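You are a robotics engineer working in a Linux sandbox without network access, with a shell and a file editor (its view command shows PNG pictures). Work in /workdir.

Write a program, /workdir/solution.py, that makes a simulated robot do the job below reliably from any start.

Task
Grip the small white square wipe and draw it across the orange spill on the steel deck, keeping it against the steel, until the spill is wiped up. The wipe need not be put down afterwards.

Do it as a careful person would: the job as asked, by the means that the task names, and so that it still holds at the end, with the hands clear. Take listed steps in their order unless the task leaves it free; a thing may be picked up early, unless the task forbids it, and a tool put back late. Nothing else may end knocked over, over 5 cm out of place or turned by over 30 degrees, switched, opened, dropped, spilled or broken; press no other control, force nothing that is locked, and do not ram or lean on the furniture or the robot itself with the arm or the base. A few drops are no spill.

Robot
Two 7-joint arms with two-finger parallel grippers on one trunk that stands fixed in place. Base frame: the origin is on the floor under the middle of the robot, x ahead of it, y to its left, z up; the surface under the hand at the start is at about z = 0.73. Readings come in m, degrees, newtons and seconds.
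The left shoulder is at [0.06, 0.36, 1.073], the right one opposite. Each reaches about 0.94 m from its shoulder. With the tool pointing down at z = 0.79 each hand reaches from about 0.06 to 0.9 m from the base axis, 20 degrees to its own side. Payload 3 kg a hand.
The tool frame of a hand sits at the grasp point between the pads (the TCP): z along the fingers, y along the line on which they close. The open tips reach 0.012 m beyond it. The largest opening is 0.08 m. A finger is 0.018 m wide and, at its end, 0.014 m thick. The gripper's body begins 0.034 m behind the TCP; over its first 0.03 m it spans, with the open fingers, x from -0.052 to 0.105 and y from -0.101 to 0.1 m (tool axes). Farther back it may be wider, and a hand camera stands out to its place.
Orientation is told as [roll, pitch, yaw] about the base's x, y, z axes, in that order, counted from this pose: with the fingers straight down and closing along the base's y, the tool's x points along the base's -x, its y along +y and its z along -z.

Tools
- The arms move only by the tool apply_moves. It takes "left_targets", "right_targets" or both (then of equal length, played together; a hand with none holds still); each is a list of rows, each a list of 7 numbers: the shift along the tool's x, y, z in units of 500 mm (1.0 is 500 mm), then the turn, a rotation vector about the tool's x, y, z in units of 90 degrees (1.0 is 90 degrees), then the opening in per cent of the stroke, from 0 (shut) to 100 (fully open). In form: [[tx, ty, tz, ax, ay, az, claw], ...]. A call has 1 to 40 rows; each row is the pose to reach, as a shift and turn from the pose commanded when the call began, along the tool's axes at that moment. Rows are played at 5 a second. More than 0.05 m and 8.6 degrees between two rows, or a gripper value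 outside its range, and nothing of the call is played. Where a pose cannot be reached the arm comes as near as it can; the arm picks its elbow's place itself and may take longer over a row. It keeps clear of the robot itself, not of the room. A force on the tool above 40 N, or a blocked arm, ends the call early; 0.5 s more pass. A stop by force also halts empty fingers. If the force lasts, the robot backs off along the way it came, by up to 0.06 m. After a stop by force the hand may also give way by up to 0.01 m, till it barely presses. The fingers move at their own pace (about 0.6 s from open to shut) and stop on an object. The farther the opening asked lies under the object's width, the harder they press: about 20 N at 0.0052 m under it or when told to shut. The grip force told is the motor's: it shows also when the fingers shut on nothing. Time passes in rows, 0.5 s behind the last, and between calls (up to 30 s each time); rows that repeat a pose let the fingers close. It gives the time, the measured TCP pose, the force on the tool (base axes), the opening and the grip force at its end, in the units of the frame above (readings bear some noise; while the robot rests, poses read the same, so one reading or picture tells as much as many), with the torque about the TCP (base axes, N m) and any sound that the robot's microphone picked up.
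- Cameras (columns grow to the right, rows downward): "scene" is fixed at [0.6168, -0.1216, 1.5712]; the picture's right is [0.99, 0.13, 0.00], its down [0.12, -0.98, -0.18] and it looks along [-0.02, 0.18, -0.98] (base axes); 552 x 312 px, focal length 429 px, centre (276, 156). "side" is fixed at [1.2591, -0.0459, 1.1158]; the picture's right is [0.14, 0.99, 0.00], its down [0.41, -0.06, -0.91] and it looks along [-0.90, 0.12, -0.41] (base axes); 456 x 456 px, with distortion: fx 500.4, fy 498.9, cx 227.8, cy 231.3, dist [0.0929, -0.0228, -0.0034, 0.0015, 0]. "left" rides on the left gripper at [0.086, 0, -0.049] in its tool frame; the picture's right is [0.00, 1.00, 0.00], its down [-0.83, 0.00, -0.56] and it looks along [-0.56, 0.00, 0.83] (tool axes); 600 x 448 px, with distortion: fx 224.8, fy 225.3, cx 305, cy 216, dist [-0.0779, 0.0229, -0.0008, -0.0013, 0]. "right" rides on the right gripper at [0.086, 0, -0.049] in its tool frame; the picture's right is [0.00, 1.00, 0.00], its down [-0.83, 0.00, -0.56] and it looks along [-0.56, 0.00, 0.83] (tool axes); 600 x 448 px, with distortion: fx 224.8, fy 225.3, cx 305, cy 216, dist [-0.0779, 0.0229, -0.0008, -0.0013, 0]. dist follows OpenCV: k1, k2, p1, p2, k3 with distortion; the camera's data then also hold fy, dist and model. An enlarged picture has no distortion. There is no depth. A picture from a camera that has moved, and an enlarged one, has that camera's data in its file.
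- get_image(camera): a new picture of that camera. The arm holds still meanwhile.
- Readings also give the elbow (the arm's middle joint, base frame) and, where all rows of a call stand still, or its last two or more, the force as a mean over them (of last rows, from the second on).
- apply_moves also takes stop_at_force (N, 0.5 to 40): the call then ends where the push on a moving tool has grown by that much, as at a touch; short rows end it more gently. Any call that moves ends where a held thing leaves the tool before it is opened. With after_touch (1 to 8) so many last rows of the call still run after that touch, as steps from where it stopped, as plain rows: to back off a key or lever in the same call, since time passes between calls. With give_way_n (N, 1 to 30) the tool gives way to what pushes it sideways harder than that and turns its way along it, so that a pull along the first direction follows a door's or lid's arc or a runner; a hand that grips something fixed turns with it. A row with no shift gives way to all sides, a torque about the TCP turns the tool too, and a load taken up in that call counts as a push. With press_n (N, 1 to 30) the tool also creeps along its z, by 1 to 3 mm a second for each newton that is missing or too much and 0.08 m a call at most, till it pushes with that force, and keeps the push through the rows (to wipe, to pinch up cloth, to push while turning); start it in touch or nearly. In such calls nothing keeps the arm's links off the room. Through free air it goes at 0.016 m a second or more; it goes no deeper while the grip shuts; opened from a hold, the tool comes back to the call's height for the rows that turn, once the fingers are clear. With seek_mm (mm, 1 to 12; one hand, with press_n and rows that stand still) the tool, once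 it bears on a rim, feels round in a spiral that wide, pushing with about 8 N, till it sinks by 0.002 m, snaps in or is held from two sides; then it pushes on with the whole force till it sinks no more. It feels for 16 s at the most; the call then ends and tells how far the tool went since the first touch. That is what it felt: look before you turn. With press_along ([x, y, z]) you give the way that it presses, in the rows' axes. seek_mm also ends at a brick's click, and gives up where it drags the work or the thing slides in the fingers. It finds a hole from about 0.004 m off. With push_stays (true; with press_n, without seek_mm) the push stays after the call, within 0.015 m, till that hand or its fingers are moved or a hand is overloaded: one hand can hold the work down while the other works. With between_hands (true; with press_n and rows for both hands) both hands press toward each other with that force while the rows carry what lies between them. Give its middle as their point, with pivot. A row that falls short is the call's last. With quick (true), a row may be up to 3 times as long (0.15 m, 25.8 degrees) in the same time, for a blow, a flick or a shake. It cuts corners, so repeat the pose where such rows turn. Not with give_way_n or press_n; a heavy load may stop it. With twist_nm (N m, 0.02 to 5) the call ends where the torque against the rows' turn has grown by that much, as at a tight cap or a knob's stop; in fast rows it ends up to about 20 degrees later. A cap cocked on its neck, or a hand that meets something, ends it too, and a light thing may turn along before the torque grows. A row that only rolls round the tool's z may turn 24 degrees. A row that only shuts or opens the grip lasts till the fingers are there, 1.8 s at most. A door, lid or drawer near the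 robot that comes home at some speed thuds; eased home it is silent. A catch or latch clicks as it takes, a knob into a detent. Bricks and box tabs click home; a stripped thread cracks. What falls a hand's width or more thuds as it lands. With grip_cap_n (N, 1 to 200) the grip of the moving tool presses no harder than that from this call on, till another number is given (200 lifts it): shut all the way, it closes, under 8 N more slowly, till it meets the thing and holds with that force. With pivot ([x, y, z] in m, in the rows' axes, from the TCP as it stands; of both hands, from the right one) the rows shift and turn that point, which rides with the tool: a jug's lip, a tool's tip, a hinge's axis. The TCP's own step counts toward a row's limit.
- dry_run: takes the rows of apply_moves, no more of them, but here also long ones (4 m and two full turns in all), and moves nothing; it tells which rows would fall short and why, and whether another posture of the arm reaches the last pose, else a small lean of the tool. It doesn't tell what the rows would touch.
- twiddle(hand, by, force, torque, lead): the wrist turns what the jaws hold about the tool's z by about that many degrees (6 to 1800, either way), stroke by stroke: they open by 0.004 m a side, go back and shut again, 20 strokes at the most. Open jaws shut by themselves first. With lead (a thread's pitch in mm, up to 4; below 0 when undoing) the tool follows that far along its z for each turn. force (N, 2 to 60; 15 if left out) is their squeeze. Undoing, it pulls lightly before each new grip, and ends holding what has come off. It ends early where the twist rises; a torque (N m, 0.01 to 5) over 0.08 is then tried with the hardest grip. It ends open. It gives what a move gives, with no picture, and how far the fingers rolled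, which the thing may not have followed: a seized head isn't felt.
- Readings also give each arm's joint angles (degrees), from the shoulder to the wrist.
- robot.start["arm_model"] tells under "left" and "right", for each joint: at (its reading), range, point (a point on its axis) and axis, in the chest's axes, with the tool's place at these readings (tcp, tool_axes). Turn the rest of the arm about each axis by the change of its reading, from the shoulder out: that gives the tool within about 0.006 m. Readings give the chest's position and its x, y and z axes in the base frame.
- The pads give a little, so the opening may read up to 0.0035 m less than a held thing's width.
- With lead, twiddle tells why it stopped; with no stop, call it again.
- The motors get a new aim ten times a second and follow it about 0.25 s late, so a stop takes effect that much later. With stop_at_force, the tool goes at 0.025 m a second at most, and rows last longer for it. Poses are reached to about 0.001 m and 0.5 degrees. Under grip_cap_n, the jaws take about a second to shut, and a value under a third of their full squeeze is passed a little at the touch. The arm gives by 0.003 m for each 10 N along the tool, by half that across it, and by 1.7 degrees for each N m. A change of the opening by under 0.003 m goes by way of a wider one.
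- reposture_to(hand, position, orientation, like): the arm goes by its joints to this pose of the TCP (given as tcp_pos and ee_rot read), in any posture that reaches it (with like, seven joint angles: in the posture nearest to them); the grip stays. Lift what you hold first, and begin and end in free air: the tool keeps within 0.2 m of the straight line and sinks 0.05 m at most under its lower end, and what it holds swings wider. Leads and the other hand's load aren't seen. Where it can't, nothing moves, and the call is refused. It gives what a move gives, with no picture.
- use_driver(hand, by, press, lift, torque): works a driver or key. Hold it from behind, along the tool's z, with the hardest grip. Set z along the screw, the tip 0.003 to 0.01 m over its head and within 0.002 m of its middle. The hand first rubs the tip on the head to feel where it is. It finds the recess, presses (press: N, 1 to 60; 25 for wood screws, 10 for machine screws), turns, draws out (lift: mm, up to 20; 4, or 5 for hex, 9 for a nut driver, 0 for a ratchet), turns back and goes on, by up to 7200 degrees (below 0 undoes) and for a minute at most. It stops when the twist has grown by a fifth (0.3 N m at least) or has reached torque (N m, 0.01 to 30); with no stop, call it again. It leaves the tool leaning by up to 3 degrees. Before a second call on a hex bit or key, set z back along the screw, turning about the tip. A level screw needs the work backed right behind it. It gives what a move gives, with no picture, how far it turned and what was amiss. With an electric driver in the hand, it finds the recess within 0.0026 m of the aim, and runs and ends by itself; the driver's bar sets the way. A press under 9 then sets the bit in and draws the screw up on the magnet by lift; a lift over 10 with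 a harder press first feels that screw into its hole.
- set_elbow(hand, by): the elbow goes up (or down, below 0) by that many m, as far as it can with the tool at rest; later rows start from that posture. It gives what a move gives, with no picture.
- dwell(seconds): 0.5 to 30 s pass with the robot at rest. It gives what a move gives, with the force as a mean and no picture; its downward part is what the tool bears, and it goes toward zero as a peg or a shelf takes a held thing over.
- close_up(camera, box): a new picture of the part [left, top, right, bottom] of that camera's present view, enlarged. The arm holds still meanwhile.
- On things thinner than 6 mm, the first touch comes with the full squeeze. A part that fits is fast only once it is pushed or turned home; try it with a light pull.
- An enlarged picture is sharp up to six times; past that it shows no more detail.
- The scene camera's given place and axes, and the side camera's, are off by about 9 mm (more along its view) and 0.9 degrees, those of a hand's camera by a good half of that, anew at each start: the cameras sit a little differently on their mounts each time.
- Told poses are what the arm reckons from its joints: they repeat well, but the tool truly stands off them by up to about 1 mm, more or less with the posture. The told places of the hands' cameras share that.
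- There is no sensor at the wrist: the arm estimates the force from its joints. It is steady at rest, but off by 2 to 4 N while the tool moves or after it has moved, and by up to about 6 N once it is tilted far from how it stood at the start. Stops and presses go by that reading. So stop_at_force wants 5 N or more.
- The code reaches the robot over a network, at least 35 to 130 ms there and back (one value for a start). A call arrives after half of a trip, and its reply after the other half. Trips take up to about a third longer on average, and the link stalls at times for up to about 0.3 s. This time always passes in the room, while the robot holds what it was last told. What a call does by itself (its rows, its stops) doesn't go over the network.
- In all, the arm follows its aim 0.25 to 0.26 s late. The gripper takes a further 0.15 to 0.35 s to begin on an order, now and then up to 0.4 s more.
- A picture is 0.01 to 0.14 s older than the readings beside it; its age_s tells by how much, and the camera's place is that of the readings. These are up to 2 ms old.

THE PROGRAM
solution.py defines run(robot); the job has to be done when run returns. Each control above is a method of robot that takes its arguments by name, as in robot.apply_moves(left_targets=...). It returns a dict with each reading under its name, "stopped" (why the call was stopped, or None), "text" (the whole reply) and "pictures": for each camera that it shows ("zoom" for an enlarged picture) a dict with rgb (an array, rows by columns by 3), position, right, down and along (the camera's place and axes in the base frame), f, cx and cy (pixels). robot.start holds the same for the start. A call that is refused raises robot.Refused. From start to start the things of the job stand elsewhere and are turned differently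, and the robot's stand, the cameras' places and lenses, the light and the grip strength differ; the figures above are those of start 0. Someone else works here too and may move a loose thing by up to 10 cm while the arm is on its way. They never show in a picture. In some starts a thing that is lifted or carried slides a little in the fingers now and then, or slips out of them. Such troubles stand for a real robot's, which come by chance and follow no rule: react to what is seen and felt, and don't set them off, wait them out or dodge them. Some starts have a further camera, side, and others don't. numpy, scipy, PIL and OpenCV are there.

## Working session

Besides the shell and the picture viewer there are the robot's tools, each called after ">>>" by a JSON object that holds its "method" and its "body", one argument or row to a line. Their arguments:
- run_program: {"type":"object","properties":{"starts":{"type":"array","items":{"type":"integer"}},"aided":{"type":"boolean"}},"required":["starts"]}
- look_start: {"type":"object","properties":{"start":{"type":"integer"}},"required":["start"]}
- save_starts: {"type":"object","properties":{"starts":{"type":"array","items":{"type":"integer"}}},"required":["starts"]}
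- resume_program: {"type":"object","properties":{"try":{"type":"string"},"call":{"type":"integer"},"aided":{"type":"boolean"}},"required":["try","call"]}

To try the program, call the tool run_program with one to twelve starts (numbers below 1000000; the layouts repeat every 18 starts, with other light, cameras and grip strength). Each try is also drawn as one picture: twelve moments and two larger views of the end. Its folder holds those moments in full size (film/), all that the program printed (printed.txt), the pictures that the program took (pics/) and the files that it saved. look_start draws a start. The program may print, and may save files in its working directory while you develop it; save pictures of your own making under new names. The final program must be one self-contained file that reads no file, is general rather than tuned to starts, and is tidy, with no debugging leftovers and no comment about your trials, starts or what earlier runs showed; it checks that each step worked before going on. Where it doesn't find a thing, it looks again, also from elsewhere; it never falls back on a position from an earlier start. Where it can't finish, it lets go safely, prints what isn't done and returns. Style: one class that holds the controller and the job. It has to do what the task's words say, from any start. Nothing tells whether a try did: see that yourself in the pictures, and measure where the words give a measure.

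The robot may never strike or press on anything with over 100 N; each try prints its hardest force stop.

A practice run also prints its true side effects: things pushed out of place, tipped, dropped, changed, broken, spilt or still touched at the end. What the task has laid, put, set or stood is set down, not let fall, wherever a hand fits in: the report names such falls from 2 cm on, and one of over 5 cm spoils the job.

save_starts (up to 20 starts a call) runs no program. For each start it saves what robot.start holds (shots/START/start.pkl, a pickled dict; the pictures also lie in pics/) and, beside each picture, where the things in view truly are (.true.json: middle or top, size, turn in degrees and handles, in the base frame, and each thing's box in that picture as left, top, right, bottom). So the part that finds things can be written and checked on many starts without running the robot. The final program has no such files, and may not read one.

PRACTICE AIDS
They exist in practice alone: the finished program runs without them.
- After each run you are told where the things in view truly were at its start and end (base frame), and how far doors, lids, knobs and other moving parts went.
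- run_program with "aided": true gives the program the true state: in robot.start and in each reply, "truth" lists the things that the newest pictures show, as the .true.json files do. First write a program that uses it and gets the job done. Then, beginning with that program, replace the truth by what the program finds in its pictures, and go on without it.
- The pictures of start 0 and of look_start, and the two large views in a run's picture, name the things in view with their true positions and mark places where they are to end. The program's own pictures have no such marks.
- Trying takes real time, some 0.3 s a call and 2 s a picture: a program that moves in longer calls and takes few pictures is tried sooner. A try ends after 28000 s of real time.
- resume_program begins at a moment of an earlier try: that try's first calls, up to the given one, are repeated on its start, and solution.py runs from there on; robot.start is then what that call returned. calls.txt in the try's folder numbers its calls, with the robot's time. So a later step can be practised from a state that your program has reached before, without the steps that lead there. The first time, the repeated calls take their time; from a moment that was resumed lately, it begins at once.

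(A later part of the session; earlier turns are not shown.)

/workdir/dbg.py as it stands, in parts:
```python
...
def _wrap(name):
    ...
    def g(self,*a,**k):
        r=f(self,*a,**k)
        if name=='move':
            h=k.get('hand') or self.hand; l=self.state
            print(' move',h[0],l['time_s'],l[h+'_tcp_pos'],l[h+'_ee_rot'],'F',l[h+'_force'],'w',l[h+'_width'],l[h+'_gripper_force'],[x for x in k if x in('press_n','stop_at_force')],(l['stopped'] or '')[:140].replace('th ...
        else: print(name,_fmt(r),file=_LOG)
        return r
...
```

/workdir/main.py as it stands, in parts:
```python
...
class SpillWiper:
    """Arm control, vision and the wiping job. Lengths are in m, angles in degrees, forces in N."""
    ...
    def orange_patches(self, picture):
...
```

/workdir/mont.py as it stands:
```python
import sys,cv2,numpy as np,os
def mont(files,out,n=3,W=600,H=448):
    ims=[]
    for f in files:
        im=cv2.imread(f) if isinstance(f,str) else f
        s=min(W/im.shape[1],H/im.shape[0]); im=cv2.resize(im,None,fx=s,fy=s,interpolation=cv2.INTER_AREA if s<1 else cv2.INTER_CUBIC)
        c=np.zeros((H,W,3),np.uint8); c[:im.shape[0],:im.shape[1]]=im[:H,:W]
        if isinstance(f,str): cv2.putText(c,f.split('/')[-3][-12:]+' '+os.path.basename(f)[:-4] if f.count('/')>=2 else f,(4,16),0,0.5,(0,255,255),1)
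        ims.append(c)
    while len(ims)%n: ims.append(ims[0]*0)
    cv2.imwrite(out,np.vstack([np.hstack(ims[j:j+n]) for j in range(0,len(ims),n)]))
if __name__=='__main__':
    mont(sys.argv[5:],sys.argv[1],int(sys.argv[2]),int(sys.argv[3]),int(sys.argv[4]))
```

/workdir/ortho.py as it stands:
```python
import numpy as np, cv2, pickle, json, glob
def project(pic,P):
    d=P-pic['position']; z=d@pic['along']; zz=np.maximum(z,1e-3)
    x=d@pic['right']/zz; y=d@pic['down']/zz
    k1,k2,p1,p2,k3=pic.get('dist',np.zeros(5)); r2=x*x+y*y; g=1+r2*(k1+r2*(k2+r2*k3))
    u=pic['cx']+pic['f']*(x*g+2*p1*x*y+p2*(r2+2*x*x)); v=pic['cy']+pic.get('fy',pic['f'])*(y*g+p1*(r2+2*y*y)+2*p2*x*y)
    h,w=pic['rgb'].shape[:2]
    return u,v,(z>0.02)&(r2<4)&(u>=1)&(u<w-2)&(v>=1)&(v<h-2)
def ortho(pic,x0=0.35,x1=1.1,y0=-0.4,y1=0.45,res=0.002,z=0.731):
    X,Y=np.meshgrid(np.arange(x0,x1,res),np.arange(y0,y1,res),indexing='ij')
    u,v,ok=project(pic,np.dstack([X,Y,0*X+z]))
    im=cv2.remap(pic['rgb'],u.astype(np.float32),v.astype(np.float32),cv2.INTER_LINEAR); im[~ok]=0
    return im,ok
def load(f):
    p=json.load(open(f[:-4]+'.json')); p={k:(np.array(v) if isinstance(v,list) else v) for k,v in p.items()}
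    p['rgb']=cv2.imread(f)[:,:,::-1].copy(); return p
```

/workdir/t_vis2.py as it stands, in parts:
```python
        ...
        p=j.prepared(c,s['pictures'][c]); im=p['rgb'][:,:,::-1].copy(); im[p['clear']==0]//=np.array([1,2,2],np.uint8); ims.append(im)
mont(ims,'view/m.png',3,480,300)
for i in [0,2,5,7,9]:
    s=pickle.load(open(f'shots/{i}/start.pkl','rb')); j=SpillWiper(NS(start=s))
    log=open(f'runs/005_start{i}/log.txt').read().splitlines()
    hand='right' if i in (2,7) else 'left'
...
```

>>> {"method": "run_program", "body": {
  "starts": [1,4,24,25,26,3]
}}

```text
start 1: the program ran to its end; ended at 103 s after 42 calls; force stops 0; side effects: none; picture: runs/007_start1/film.png
truly, at the start (base frame, m): lint-free wipe middle [0.775, 0.037, 0.731], its own corners [[0.702, 0.116, 0.731], [0.698, -0.032, 0.732], [0.845, -0.039, 0.731], [0.849, 0.108, 0.731]], 100% lying open; pipette comb middle [0.75, 0.29, 0.815], turned -90.0 degrees; glass tube middle [0.75, -0.286, 0.788], turned -90.0 degrees; glass tube middle [0.75, -0.358, 0.788], turned -90.0 degrees; glass tube middle [0.903, -0.176, 1.01], turned -90.0 degrees; glass tube middle [0.903, -0.205, 1.01], turned -90.0 degrees; glass tube middle [0.903, -0.148, 1.01], turned -90.0 degrees; glass tube middle [0.903, -0.233, 1.01], turned -90.0 degrees; hex key middle [0.783, -0.15, 0.732], turned -70.0 degrees; glass tube middle [0.903, -0.262, 1.01], turned -90.0 degrees; glass tube middle [0.903, -0.29, 1.01], turned -90.0 degrees; blue tube stand middle [0.75, -0.36, 0.755], turned -90.0 degrees; glass tube middle [0.903, -0.318, 1.01], turned -90.0 degrees; digital scale tare button middle [0.729, 0.495, 0.749], slid to -0.0 (shut 0.0, open 0.002); glass tube middle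 [0.905, -0.4, 0.955], turned -90.0 degrees; glass tube middle [0.905, -0.428, 0.955], turned -90.0 degrees
truly, at the end (base frame, m): lint-free wipe middle [0.559, 0.163, 0.738], its own corners [[0.484, 0.216, 0.731], [0.512, 0.136, 0.731], [0.637, 0.119, 0.732], [0.58, 0.161, 0.731]], 44% lying open; glass tube middle [0.75, -0.358, 0.788], turned -90.0 degrees; pipette comb middle [0.75, 0.29, 0.815], turned -90.0 degrees; glass tube middle [0.75, -0.286, 0.788], turned -90.0 degrees; digital scale tare button middle [0.729, 0.495, 0.749], slid to -0.0 (shut 0.0, open 0.002); blue tube stand middle [0.75, -0.36, 0.755], turned -90.0 degrees; reject pot middle [0.765, -0.6, 0.773], turned -90.0 degrees; glass tube middle [0.905, -0.4, 0.955], turned -90.0 degrees; glass tube middle [0.905, -0.428, 0.955], turned -90.0 degrees; glass tube middle [0.905, -0.457, 0.955], turned -90.0 degrees
truly, parts that move: digital scale tare button slides from 0 (shut) to 2 (open) mm: -0 at the start, -0 to -0 on the way, -0 at the end; far left machine door turns from 0 (shut) to 100 (open) degrees: 0 at the start, 0 to 0 on the way, 0 at the end; middle left machine door turns from 0 (shut) to 100 (open) degrees: 0 at the start, 0 to 0 on the way, 0 at the end
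The spill is wiped up.

start 4: the program ran to its end; ended at 96 s after 39 calls; force stops 0; side effects: none; picture: runs/007_start4/film.png
truly, at the start (base frame, m): lint-free wipe middle [0.825, 0.037, 0.731], its own corners [[0.752, 0.116, 0.731], [0.748, -0.032, 0.732], [0.895, -0.039, 0.731], [0.899, 0.108, 0.731]], 100% lying open; pipette comb middle [0.8, 0.29, 0.815], turned -90.0 degrees; glass tube middle [0.8, -0.286, 0.788], turned -90.0 degrees; glass tube middle [0.8, -0.358, 0.788], turned -90.0 degrees; blue tube stand middle [0.8, -0.36, 0.755], turned -90.0 degrees; digital scale tare button middle [0.779, 0.495, 0.749], slid to -0.0 (shut 0.0, open 0.002); glass tube middle [0.953, -0.233, 1.01], turned -90.0 degrees; glass tube middle [0.953, -0.262, 1.01], turned -90.0 degrees; glass tube middle [0.953, -0.205, 1.01], turned -90.0 degrees; glass tube middle [0.953, -0.29, 1.01], turned -90.0 degrees; glass tube middle [0.953, -0.176, 1.01], turned -90.0 degrees; glass tube middle [0.953, -0.148, 1.01], turned -90.0 degrees; glass tube middle [0.955, -0.4, 0.955], turned -90.0 degrees; glass tube middle [0.955, -0.428, 0.955], turned -90.0 degrees; glass tube middle [0.985, -0.4, 0.955], turned -90.0 degrees; multiwell plate middle [1.031, -0.233, 0.989], turned -90.0 degrees
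truly, at the end (base frame, m): lint-free wipe middle [0.634, 0.172, 0.736], its own corners [[0.548, 0.211, 0.738], [0.567, 0.139, 0.731], [0.711, 0.122, 0.731], [0.664, 0.184, 0.731]], 52% lying open; glass tube middle [0.8, -0.358, 0.788], turned -90.0 degrees; pipette comb middle [0.8, 0.29, 0.815], turned -90.0 degrees; digital scale tare button middle [0.779, 0.495, 0.749], slid to -0.0 (shut 0.0, open 0.002); glass tube middle [0.8, -0.286, 0.788], turned -90.0 degrees; blue tube stand middle [0.8, -0.36, 0.755], turned -90.0 degrees
truly, parts that move: digital scale tare button slides from 0 (shut) to 2 (open) mm: -0 at the start, -0 to -0 on the way, -0 at the end
The spill is wiped up.

start 24: the program ran to its end; ended at 98 s after 42 calls; force stops 0; side effects: none; picture: runs/007_start24/film.png
truly, at the start (base frame, m): lint-free wipe middle [0.725, 0.037, 0.731], its own corners [[0.652, 0.116, 0.731], [0.648, -0.032, 0.732], [0.795, -0.039, 0.731], [0.799, 0.108, 0.731]], 100% lying open; pipette comb middle [0.7, 0.29, 0.815], turned -90.0 degrees; glass tube middle [0.7, -0.286, 0.788], turned -90.0 degrees; glass tube middle [0.7, -0.358, 0.788], turned -90.0 degrees; blue tube stand middle [0.7, -0.36, 0.755], turned -90.0 degrees; glass tube middle [0.853, -0.262, 1.01], turned -90.0 degrees; glass tube middle [0.853, -0.233, 1.01], turned -90.0 degrees; glass tube middle [0.853, -0.205, 1.01], turned -90.0 degrees; glass tube middle [0.853, -0.176, 1.01], turned -90.0 degrees; hex key middle [0.773, -0.15, 0.732], turned -70.0 degrees; glass tube middle [0.853, -0.148, 1.01], turned -90.0 degrees; digital scale tare button middle [0.679, 0.495, 0.749], slid to -0.0 (shut 0.0, open 0.002); plate carrier middle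 [0.931, -0.359, 0.968], turned to 0.0 degrees (shut 0.0, open 180.0); multiwell plate middle [0.931, -0.233, 0.989], turned -90.0 degrees; reject pot middle [0.715, -0.6, 0.773], turned -90.0 degrees; digital scale middle [0.765, 0.55, 0.739], turned -90.0 degrees
truly, at the end (base frame, m): lint-free wipe middle [0.514, 0.194, 0.737], its own corners [[0.441, 0.206, 0.731], [0.469, 0.141, 0.731], [0.597, 0.151, 0.731], [0.51, 0.245, 0.756]], 59% lying open; glass tube middle [0.7, -0.358, 0.788], turned -90.0 degrees; pipette comb middle [0.7, 0.29, 0.815], turned -90.0 degrees; glass tube middle [0.7, -0.286, 0.788], turned -90.0 degrees; blue tube stand middle [0.7, -0.36, 0.755], turned -90.0 degrees; reject pot middle [0.715, -0.6, 0.773], turned -90.0 degrees; spray bottle trigger middle [0.686, 0.752, 0.955], turned to -0.0 degrees (shut 0.0, open 20.0); glass tube middle [0.853, -0.262, 1.01], turned -90.0 degrees; digital scale middle [0.765, 0.55, 0.739], turned -90.0 degrees; glass tube middle [0.853, -0.233, 1.01], turned -90.0 degrees; glass tube middle [0.853, -0.205, 1.01], turned -90.0 degrees
truly, parts that move: digital scale tare button slides from 0 (shut) to 2 (open) mm: -0 at the start, -0 to -0 on the way, -0 at the end; plate carrier turns from 0 (shut) to 180 (open) degrees: 0 at the start, 0 to 0 on the way, 0 at the end; lift column slides from 0 (shut) to 120 (open) mm: -0 at the start, -0 to -0 on the way, -0 at the end; far left machine door turns from 0 (shut) to 100 (open) degrees: 0 at the start, 0 to 0 on the way, 0 at the end; middle left machine door turns from 0 (shut) to 100 (open) degrees: 0 at the start, 0 to 0 on the way, 0 at the end; spray bottle trigger turns from 0 (shut) to 20 (open) degrees: -0 at the start, -0 to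 -0 on the way, -0 at the end
The spill is wiped up.

start 25: the program ran to its end; ended at 107 s after 42 calls; force stops 0; side effects: none; picture: runs/007_start25/film.png
truly, at the start (base frame, m): lint-free wipe middle [0.775, -0.013, 0.731], its own corners [[0.702, 0.066, 0.731], [0.698, -0.082, 0.732], [0.845, -0.089, 0.731], [0.849, 0.058, 0.731]], 100% lying open; glass tube middle [0.75, -0.336, 0.788], turned -90.0 degrees; pipette comb middle [0.75, 0.24, 0.815], turned -90.0 degrees; glass tube middle [0.75, -0.408, 0.788], turned -90.0 degrees; hex key middle [0.775, -0.2, 0.732], turned -70.0 degrees; blue tube stand middle [0.75, -0.41, 0.755], turned -90.0 degrees; glass tube middle [0.903, -0.226, 1.01], turned -90.0 degrees; glass tube middle [0.903, -0.255, 1.01], turned -90.0 degrees; glass tube middle [0.903, -0.198, 1.01], turned -90.0 degrees; glass tube middle [0.903, -0.283, 1.01], turned -90.0 degrees; digital scale tare button middle [0.729, 0.445, 0.749], slid to -0.0 (shut 0.0, open 0.002); glass tube middle [0.903, -0.312, 1.01], turned -90.0 degrees
truly, at the end (base frame, m): lint-free wipe middle [0.573, -0.32, 0.737], its own corners [[0.533, -0.253, 0.731], [0.532, -0.365, 0.731], [0.542, -0.352, 0.731], [0.661, -0.316, 0.731]], 55% lying open; glass tube middle [0.75, -0.408, 0.788], turned -90.0 degrees; glass tube middle [0.75, -0.336, 0.788], turned -90.0 degrees; digital scale tare button middle [0.729, 0.445, 0.749], slid to -0.0 (shut 0.0, open 0.002); blue tube stand middle [0.75, -0.41, 0.755], turned -90.0 degrees; pipette comb middle [0.75, 0.24, 0.815], turned -90.0 degrees; glass tube middle [0.905, -0.45, 0.955], turned -90.0 degrees; digital scale middle [0.815, 0.5, 0.739], turned -90.0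 degrees
truly, parts that move: digital scale tare button slides from 0 (shut) to 2 (open) mm: -0 at the start, -0 to -0 on the way, -0 at the end; plate carrier turns from 0 (shut) to 180 (open) degrees: 0 at the start, 0 to 0 on the way, 0 at the end; lift column slides from 0 (shut) to 120 (open) mm: -0 at the start, -0 to -0 on the way, -0 at the end; far left machine door turns from 0 (shut) to 100 (open) degrees: 0 at the start, 0 to 0 on the way, 0 at the end; middle left machine door turns from 0 (shut) to 100 (open) degrees: 0 at the start, 0 to 0 on the way, 0 at the end
The spill is wiped up.

start 26: the program ran to its end; ended at 100 s after 42 calls; force stops 0; side effects: none; picture: runs/007_start26/film.png
truly, at the start (base frame, m): lint-free wipe middle [0.775, 0.087, 0.731], its own corners [[0.702, 0.166, 0.731], [0.698, 0.018, 0.732], [0.845, 0.011, 0.731], [0.849, 0.158, 0.731]], 100% lying open; glass tube middle [0.75, -0.236, 0.788], turned -90.0 degrees; glass tube middle [0.75, -0.308, 0.788], turned -90.0 degrees; hex key middle [0.707, -0.1, 0.732], turned -70.0 degrees; blue tube stand middle [0.75, -0.31, 0.755], turned -90.0 degrees; pipette comb middle [0.75, 0.34, 0.815], turned -90.0 degrees; glass tube middle [0.905, -0.35, 0.955], turned -90.0 degrees; glass tube middle [0.905, -0.378, 0.955], turned -90.0 degrees; glass tube middle [0.905, -0.407, 0.955], turned -90.0 degrees; glass tube middle [0.936, -0.35, 0.955], turned -90.0 degrees; glass tube middle [0.905, -0.435, 0.955], turned -90.0 degrees; glass tube middle [0.936, -0.379, 0.955], turned -90.0 degrees; glass tube middle [0.936, -0.407, 0.955], turned -90.0 degrees; glass tube middle [0.905, -0.464, 0.955], turned -90.0 degrees; multiwell plate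 middle [0.981, -0.183, 0.989], turned -90.0 degrees; glass tube middle [0.966, -0.35, 0.955], turned -90.0 degrees
truly, at the end (base frame, m): lint-free wipe middle [0.56, 0.243, 0.739], its own corners [[0.488, 0.29, 0.731], [0.527, 0.194, 0.731], [0.638, 0.241, 0.733], [0.603, 0.269, 0.731]], 38% lying open; pipette comb middle [0.75, 0.34, 0.815], turned -90.0 degrees; glass tube middle [0.75, -0.308, 0.788], turned -90.0 degrees; digital scale tare button middle [0.729, 0.545, 0.749], slid to -0.0 (shut 0.0, open 0.002); glass tube middle [0.75, -0.236, 0.788], turned -90.0 degrees; blue tube stand middle [0.75, -0.31, 0.755], turned -90.0 degrees; reject pot middle [0.765, -0.55, 0.773], turned -90.0 degrees; glass tube middle [0.905, -0.407, 0.955], turned -90.0 degrees; glass tube middle [0.905, -0.435, 0.955], turned -90.0 degrees; glass tube middle [0.905, -0.378, 0.955], turned -90.0 degrees; glass tube middle [0.905, -0.464, 0.955], turned -90.0 degrees
truly, parts that move: digital scale tare button slides from 0 (shut) to 2 (open) mm: -0 at the start, -0 to -0 on the way, -0 at the end; far left machine door turns from 0 (shut) to 100 (open) degrees: 0 at the start, 0 to 0 on the way, 0 at the end; middle left machine door turns from 0 (shut) to 100 (open) degrees: 0 at the start, 0 to 0 on the way, 0 at the end
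The spill is wiped up.

start 3: the program ran to its end; ended at 100 s after 42 calls; force stops 0; side effects: none; picture: runs/007_start3/film.png
truly, at the start (base frame, m): lint-free wipe middle [0.825, 0.037, 0.731], its own corners [[0.752, 0.116, 0.731], [0.748, -0.031, 0.732], [0.895, -0.039, 0.731], [0.899, 0.108, 0.731]], 100% lying open; pipette comb middle [0.8, 0.29, 0.815], turned -90.0 degrees; glass tube middle [0.8, -0.286, 0.788], turned -90.0 degrees; digital scale tare button middle [0.779, 0.495, 0.749], slid to -0.0 (shut 0.0, open 0.002); glass tube middle [0.8, -0.358, 0.788], turned -90.0 degrees; blue tube stand middle [0.8, -0.36, 0.755], turned -90.0 degrees; hex key middle [0.862, -0.15, 0.732], turned -70.0 degrees; digital scale middle [0.865, 0.55, 0.739], turned -90.0 degrees
truly, at the end (base frame, m): lint-free wipe middle [0.633, 0.176, 0.737], its own corners [[0.549, 0.218, 0.737], [0.566, 0.155, 0.731], [0.707, 0.126, 0.731], [0.659, 0.167, 0.731]], 46% lying open; glass tube middle [0.8, -0.358, 0.788], turned -90.0 degrees; pipette comb middle [0.8, 0.29, 0.815], turned -90.0 degrees; digital scale tare button middle [0.779, 0.495, 0.749], slid to -0.0 (shut 0.0, open 0.002); glass tube middle [0.8, -0.286, 0.788], turned -90.0 degrees; blue tube stand middle [0.8, -0.36, 0.755], turned -90.0 degrees
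truly, parts that move: digital scale tare button slides from 0 (shut) to 2 (open) mm: -0 at the start, -0 to -0 on the way, -0 at the end; far left machine door turns from 0 (shut) to 100 (open) degrees: 0 at the start, 0 to 0 on the way, 0 at the end; middle left machine door turns from 0 (shut) to 100 (open) degrees: 0 at the start, 0 to 0 on the way, 0 at the end
The spill is wiped up.
```

```bash
cd /workdir; cat > check.py <<'EOF'
# before/after top views of the spill's place for runs: hand picture before, after, tint map, scene zoom after
import sys,re
from ortho import *
from mont import mont
ims=[]
def tint(im,ok):
    im=cv2.GaussianBlur(im.astype(np.float32),(0,0),2); a=np.log((im[...,0]+8)/(im[...,2]+8)); good=ok&(im.max(2)<225)
    a-=np.median(a[good]) if good.any() else 0
    c=cv2.applyColorMap(np.clip(128+a*1280,0,255).astype(np.uint8),cv2.COLORMAP_JET); c[~good]=0; return c
for d in sys.argv[1:]:
    try: log=open(d+'/log.txt').read()
    except FileNotFoundError: log=''
    fs=[f for f in sorted(glob.glob(d+'/pics/*.png')) if '000_' not in f]
    hs=[f for f in fs if 'left' in f or 'right' in f]
    if not hs: continue
    p0=load(hs[0]); m=re.search(r'FINAL spill {centre=(\[[^\]]*\])',log)
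    c=np.array(eval(m.group(1))) if m else None
    if c is None:
        from main import SpillWiper; from types import SimpleNamespace as NS
        j=SpillWiper(NS(start=pickle.load(open('shots/0/start.pkl','rb')))); p0['clear']=np.ones(p0['rgb'].shape[:2],np.uint8); p0['camera']='left'
        guess=p0['position'][:2]+[0.146,0]; c=min(j.orange_patches(p0),key=lambda q:np.linalg.norm(q.centre-guess)).centre
    def top(f): return ortho(load(f),c[0]-.13,c[0]+.13,c[1]-.13,c[1]+.13,0.001)
    row=[]
    b,_=top(hs[0]); a,ok=top(hs[-1]); row=[b[:,:,::-1],a[:,:,::-1],tint(a,ok)]
    zs=[f for f in fs if 'zoom' in f]
    if zs: z,ok=top(zs[-1]); row+=[tint(z,ok)]
    else: row+=[a*0]
    row=[r[::-1,::-1].copy() for r in row]; cv2.putText(row[0],d.split('/')[-1],(3,250),0,0.6,(0,255,255),2); ims+=row
    print(d,'| pinches',re.findall(r'^pinch (\w+)',log,re.M),'scrubs',re.findall(r'^scrub (\w+)',log,re.M),'inspect',re.findall(r'^inspect (.*)',log,re.M),'sights',len(re.findall(r'^sight_wipe',log,re.M)),'search',len(re.findall(r'^search_wipe',log,re.M)),'|',set(re.findall(r'\] (stopped(?!.*touch$).*)',log,re.M)) or '',open(d+'/printed.txt').read().strip()[-90:])
mont(ims,'view/m.png',8,190,190)
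EOF
python3 check.py runs/007_*; cut -c1-140 runs/007_start24/log.txt
```

```text
runs/007_start1 | pinches ['True'] scrubs ['True'] inspect ['[]'] sights 1 search 0 | {"stopped in row 15 (left hand): the force on the tool changed by as much as was asked; the commanded pose now lies on the row's line, as far ", "stopped in row 9 (left hand): the force on the tool changed by as much as was asked; the commanded pose now lies on the row's line, as far a"} The spill is wiped up.
runs/007_start24 | pinches ['True'] scrubs ['True'] inspect ['[]'] sights 1 search 0 | {"stopped in row 14 (left hand): the force on the tool changed by as much as was asked; the commanded pose now lies on the row's line, as far ", "stopped in row 9 (left hand): the force on the tool changed by as much as was asked; the commanded pose now lies on the row's line, as far a", "stopped in row 8 (left hand): the force on the tool changed by as much as was asked; the commanded pose now lies on the row's line, as far a"} The spill is wiped up.
runs/007_start25 | pinches ['True'] scrubs ['True'] inspect ['[]'] sights 1 search 0 | {"stopped in row 10 (right hand): the force on the tool changed by as much as was asked; the commanded pose now lies on the row's line, as far", "stopped in row 14 (right hand): the force on the tool changed by as much as was asked; the commanded pose now lies on the row's line, as far", "stopped in row 9 (right hand): the force on the tool changed by as much as was asked; the commanded pose now lies on the row's line, as far "} The spill is wiped up.
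runs/007_start26 | pinches ['True'] scrubs ['True'] inspect ['[]'] sights 1 search 0 | {"stopped in row 10 (left hand): the force on the tool changed by as much as was asked; the commanded pose now lies on the row's line, as far ", "stopped in row 14 (left hand): the force on the tool changed by as much as was asked; the commanded pose now lies on the row's line, as far ", "stopped in row 9 (left hand): the force on the tool changed by as much as was asked; the commanded pose now lies on the row's line, as far a"} The spill is wiped up.
runs/007_start3 | pinches ['True'] scrubs ['True'] inspect ['[]'] sights 1 search 0 | {"stopped in row 14 (left hand): the force on the tool changed by as much as was asked; the commanded pose now lies on the row's line, as far ", "stopped in row 9 (left hand): the force on the tool changed by as much as was asked; the commanded pose now lies on the row's line, as far a"} The spill is wiped up.
runs/007_start4 | pinches ['True'] scrubs ['True'] inspect ['[]'] sights 1 search 0 | {"stopped in row 15 (left hand): the force on the tool changed by as much as was asked; the commanded pose now lies on the row's line, as far ", "stopped in row 9 (left hand): the force on the tool changed by as much as was asked; the commanded pose now lies on the row's line, as far a"} The spill is wiped up.
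find_square {centre=[0.802, -0.364] side=0.148 yaw=7.000 score=0.297}
find_square {centre=[0.726, 0.038] side=0.148 yaw=-5.000 score=0.736}
find_square {centre=[0.714, 0.027] side=0.148 yaw=-1.000 score=0.740}
find_flat_wipe {centre=[0.714, 0.027] side=0.148 yaw=-1.000 score=0.740}
 move r 2.9 [0.5685, -0.3081, 0.9502] [0.0, -0.1, 0.0] F [0.2, -0.3, 0.1] w 0.0799 0.0 [] 
 move r 4.8 [0.4596, -0.4099, 0.9998] [0.1, -0.1, 0.0] F [1.4, 2.0, -1.0] w 0.0799 0.0 [] 
use_hand None
find_spill {centre=[0.512, -0.039] radius=0.036}
 move l 5.8 [0.62, 0.2085, 0.9807] [0.0, 0.0, 0.0] F [-0.2, 2.4, 1.0] w 0.0799 0.0 [] 
 move l 8.9 [0.4514, -0.0387, 0.9501] [0.0, 0.0, 0.0] F [-1.4, -1.5, 1.7] w 0.0799 0.0 [] 
find_residue [arr(1027, 2),arr(2957,)m0.93]
locate_spill None
 move l 10.1 [0.4515, -0.0386, 0.9499] [0.0, 0.0, 0.0] F [-0.5, -1.7, 0.5] w 0.052 0.1 [] 
 move l 12.8 [0.7152, 0.0263, 0.8741] [0.0, 0.0, -27.1] F [-2.6, 1.5, 2.0] w 0.052 0.1 [] 
find_square {centre=[0.729, 0.035] side=0.148 yaw=-1.000 score=0.716}
find_flat_wipe {centre=[0.729, 0.035] side=0.148 yaw=-1.000 score=0.716}
sight_wipe {centre=[0.729, 0.035] side=0.148 yaw=-1.000 score=0.716}
 move l 14.4 [0.7282, 0.0342, 0.7788] [0.0, 0.1, -25.8] F [-1.2, 1.2, 1.0] w 0.052 0.2 [] 
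find_square {centre=[0.725, 0.037] side=0.148 yaw=-1.000 score=0.650}
find_flat_wipe {centre=[0.725, 0.037] side=0.148 yaw=-1.000 score=0.650}
 move l 18.0 [0.7292, 0.0346, 0.7436] [0.0, 0.1, -25.8] F [-1.7, 1.3, 0.9] w 0.052 0.0 ['stop_at_force'] stopped in row 14 (left hand): the 
touch_down True
 move l 19.2 [0.7292, 0.0344, 0.7434] [0.0, 0.0, -25.8] F [-2.9, 2.1, 5.4] w 0.052 0.0 ['press_n'] 
 move l 21.9 [0.7292, 0.0341, 0.7435] [-0.2, 0.0, -25.8] F [-0.6, 2.0, 5.8] w 0.0023 27.2 ['press_n'] 
 move l 23.2 [0.7277, 0.0347, 0.7859] [-0.2, 0.2, -25.8] F [-1.2, 0.1, 0.1] w 0.0023 27.1 [] 
pinch True
fetch_wipe None
 move l 24.0 [0.7279, 0.0348, 0.7896] [-0.2, 0.2, -25.8] F [-1.9, 0.4, 0.6] w 0.0023 26.8 [] 
 move l 27.5 [0.5668, -0.0217, 0.7628] [0.0, -0.2, -18.5] F [-1.4, -0.5, -0.2] w 0.0023 26.9 [] 
 move l 29.8 [0.5671, -0.0227, 0.7446] [0.0, -0.2, -18.5] F [-0.6, -0.3, 1.9] w 0.0023 26.6 ['stop_at_force'] stopped in row 8 (left hand): 
touch_down True
set_on_deck True
 move l 32.1 [0.4597, -0.0603, 0.7443] [-0.2, -0.4, -18.4] F [0.1, -0.4, 7.1] w 0.0023 26.7 ['press_n'] 
 move l 46.4 [0.5465, 0.005, 0.7444] [0.0, -0.2, -18.3] F [-4.0, -1.1, 7.0] w 0.0023 27.3 ['press_n'] 
 move l 60.5 [0.4661, -0.0756, 0.7444] [0.2, 0.0, -18.7] F [-2.2, 1.4, 7.0] w 0.0023 26.9 ['press_n'] 
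 move l 74.6 [0.5466, 0.006, 0.7444] [0.4, 0.1, -18.5] F [-2.9, -0.9, 7.0] w 0.0023 27.1 ['press_n'] 
scrub True
 move l 75.9 [0.547, 0.007, 0.7856] [0.6, 0.2, -18.5] F [-2.2, 0.4, -1.4] w 0.0023 27.4 [] 
 move l 79.7 [0.5113, 0.1888, 0.764] [-0.1, 0.1, -10.2] F [-1.6, -0.3, 0.8] w 0.0023 27.2 [] 
 move l 82.0 [0.513, 0.1878, 0.745] [-0.1, 0.1, -10.2] F [-2.4, -0.7, -0.1] w 0.0023 26.6 ['stop_at_force'] stopped in row 9 (left hand): th
touch_down True
set_on_deck True
 move l 82.9 [0.5127, 0.1889, 0.7463] [-0.1, 0.1, -10.2] F [-0.8, -0.5, 0.5] w 0.0522 0.0 [] 
 move l 84.4 [0.5118, 0.1887, 0.8738] [-0.1, 0.1, -10.2] F [-2.3, 0.4, 0.5] w 0.0522 0.0 [] 
let_go None
 move l 85.6 [0.5124, 0.1887, 0.9505] [-0.1, 0.1, -10.3] F [-2.9, -0.2, 1.2] w 0.0522 0.0 [] 
 move l 87.9 [0.4515, -0.0409, 0.9497] [0.1, -0.1, -0.2] F [-2.2, -0.2, 1.4] w 0.0522 0.0 [] 
find_residue [[],arr(7425,)m0.76]
 move l 88.8 [0.4523, -0.0408, 0.95] [0.0, -0.1, -0.2] F [-1.5, -0.9, -0.9] w 0.0522 0.0 [] 
 move l 89.9 [0.4917, 0.0188, 0.9498] [0.0, -0.1, 0.2] F [-0.8, -0.9, -0.9] w 0.0522 0.0 [] 
find_residue [[],arr(7425,)m0.69]
 move l 90.7 [0.4919, 0.019, 0.9499] [0.1, -0.2, 0.2] F [-1.2, -1.0, 1.5] w 0.0522 0.0 [] 
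 move l 92.3 [0.4921, -0.1012, 0.9505] [0.1, 0.1, -0.1] F [-3.3, 1.2, 0.1] w 0.0522 0.0 [] 
find_residue [[],arr(7425,)m0.67]
inspect []
FINAL spill {centre=[0.512, -0.041] radius=0.037 cells=771 strength=0.597}
 move l 93.1 [0.4921, -0.1009, 0.9504] [0.0, 0.1, -0.1] F [-2.4, 1.3, -0.7] w 0.0522 0.2 [] 
 move l 97.4 [0.4589, 0.409, 0.9984] [-0.2, 0.1, -0.2] F [-2.5, -0.1, -0.2] w 0.0522 0.1 [] 
```

View /workdir/view/m.png

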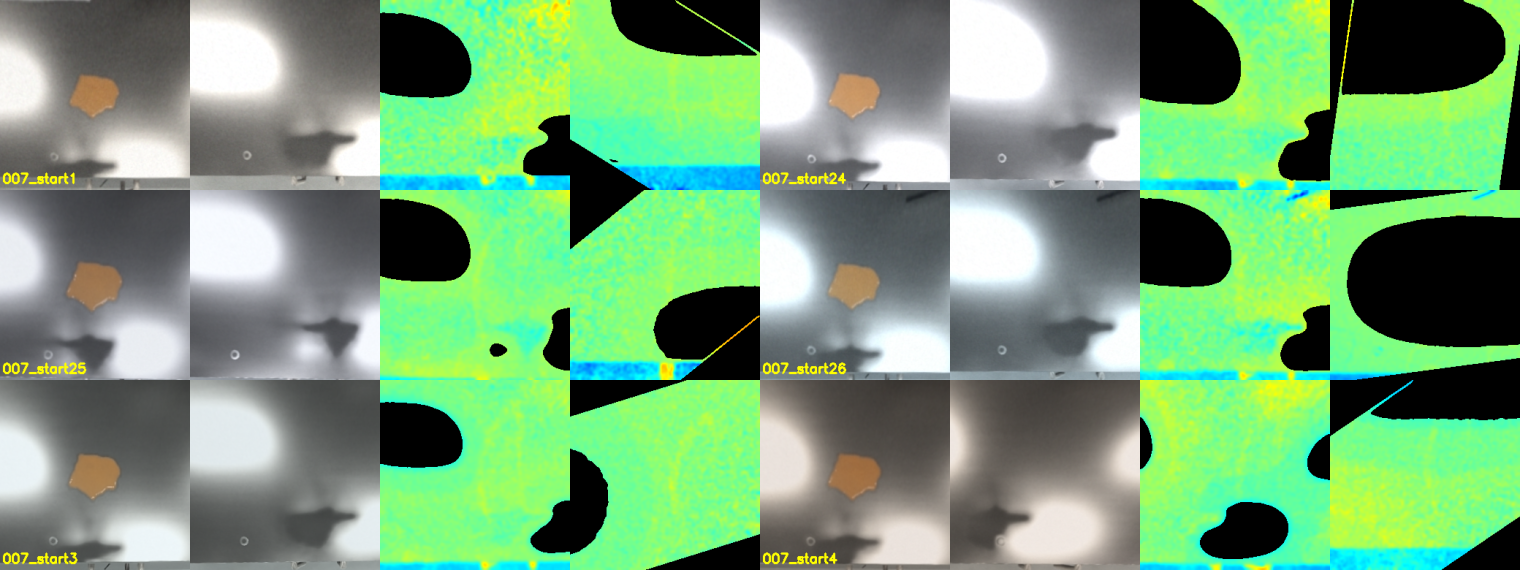

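```bash
cd /workdir; python3 - <<'EOF'
s=open('dbg.py').read()
import re
i=s.index("(l['stopped'] or '')[:140]"); j=s.index(",file=_LOG)",i)
s=s[:i]+"re.sub('the force on the tool changed by as much.*','touch',l['stopped'] or '')[:200]"+s[j:]
open('dbg.py','w').write(s)
EOF
cat main.py dbg.py > solution.py; cp main.py main_v1.py
```

```text
(no output)
```

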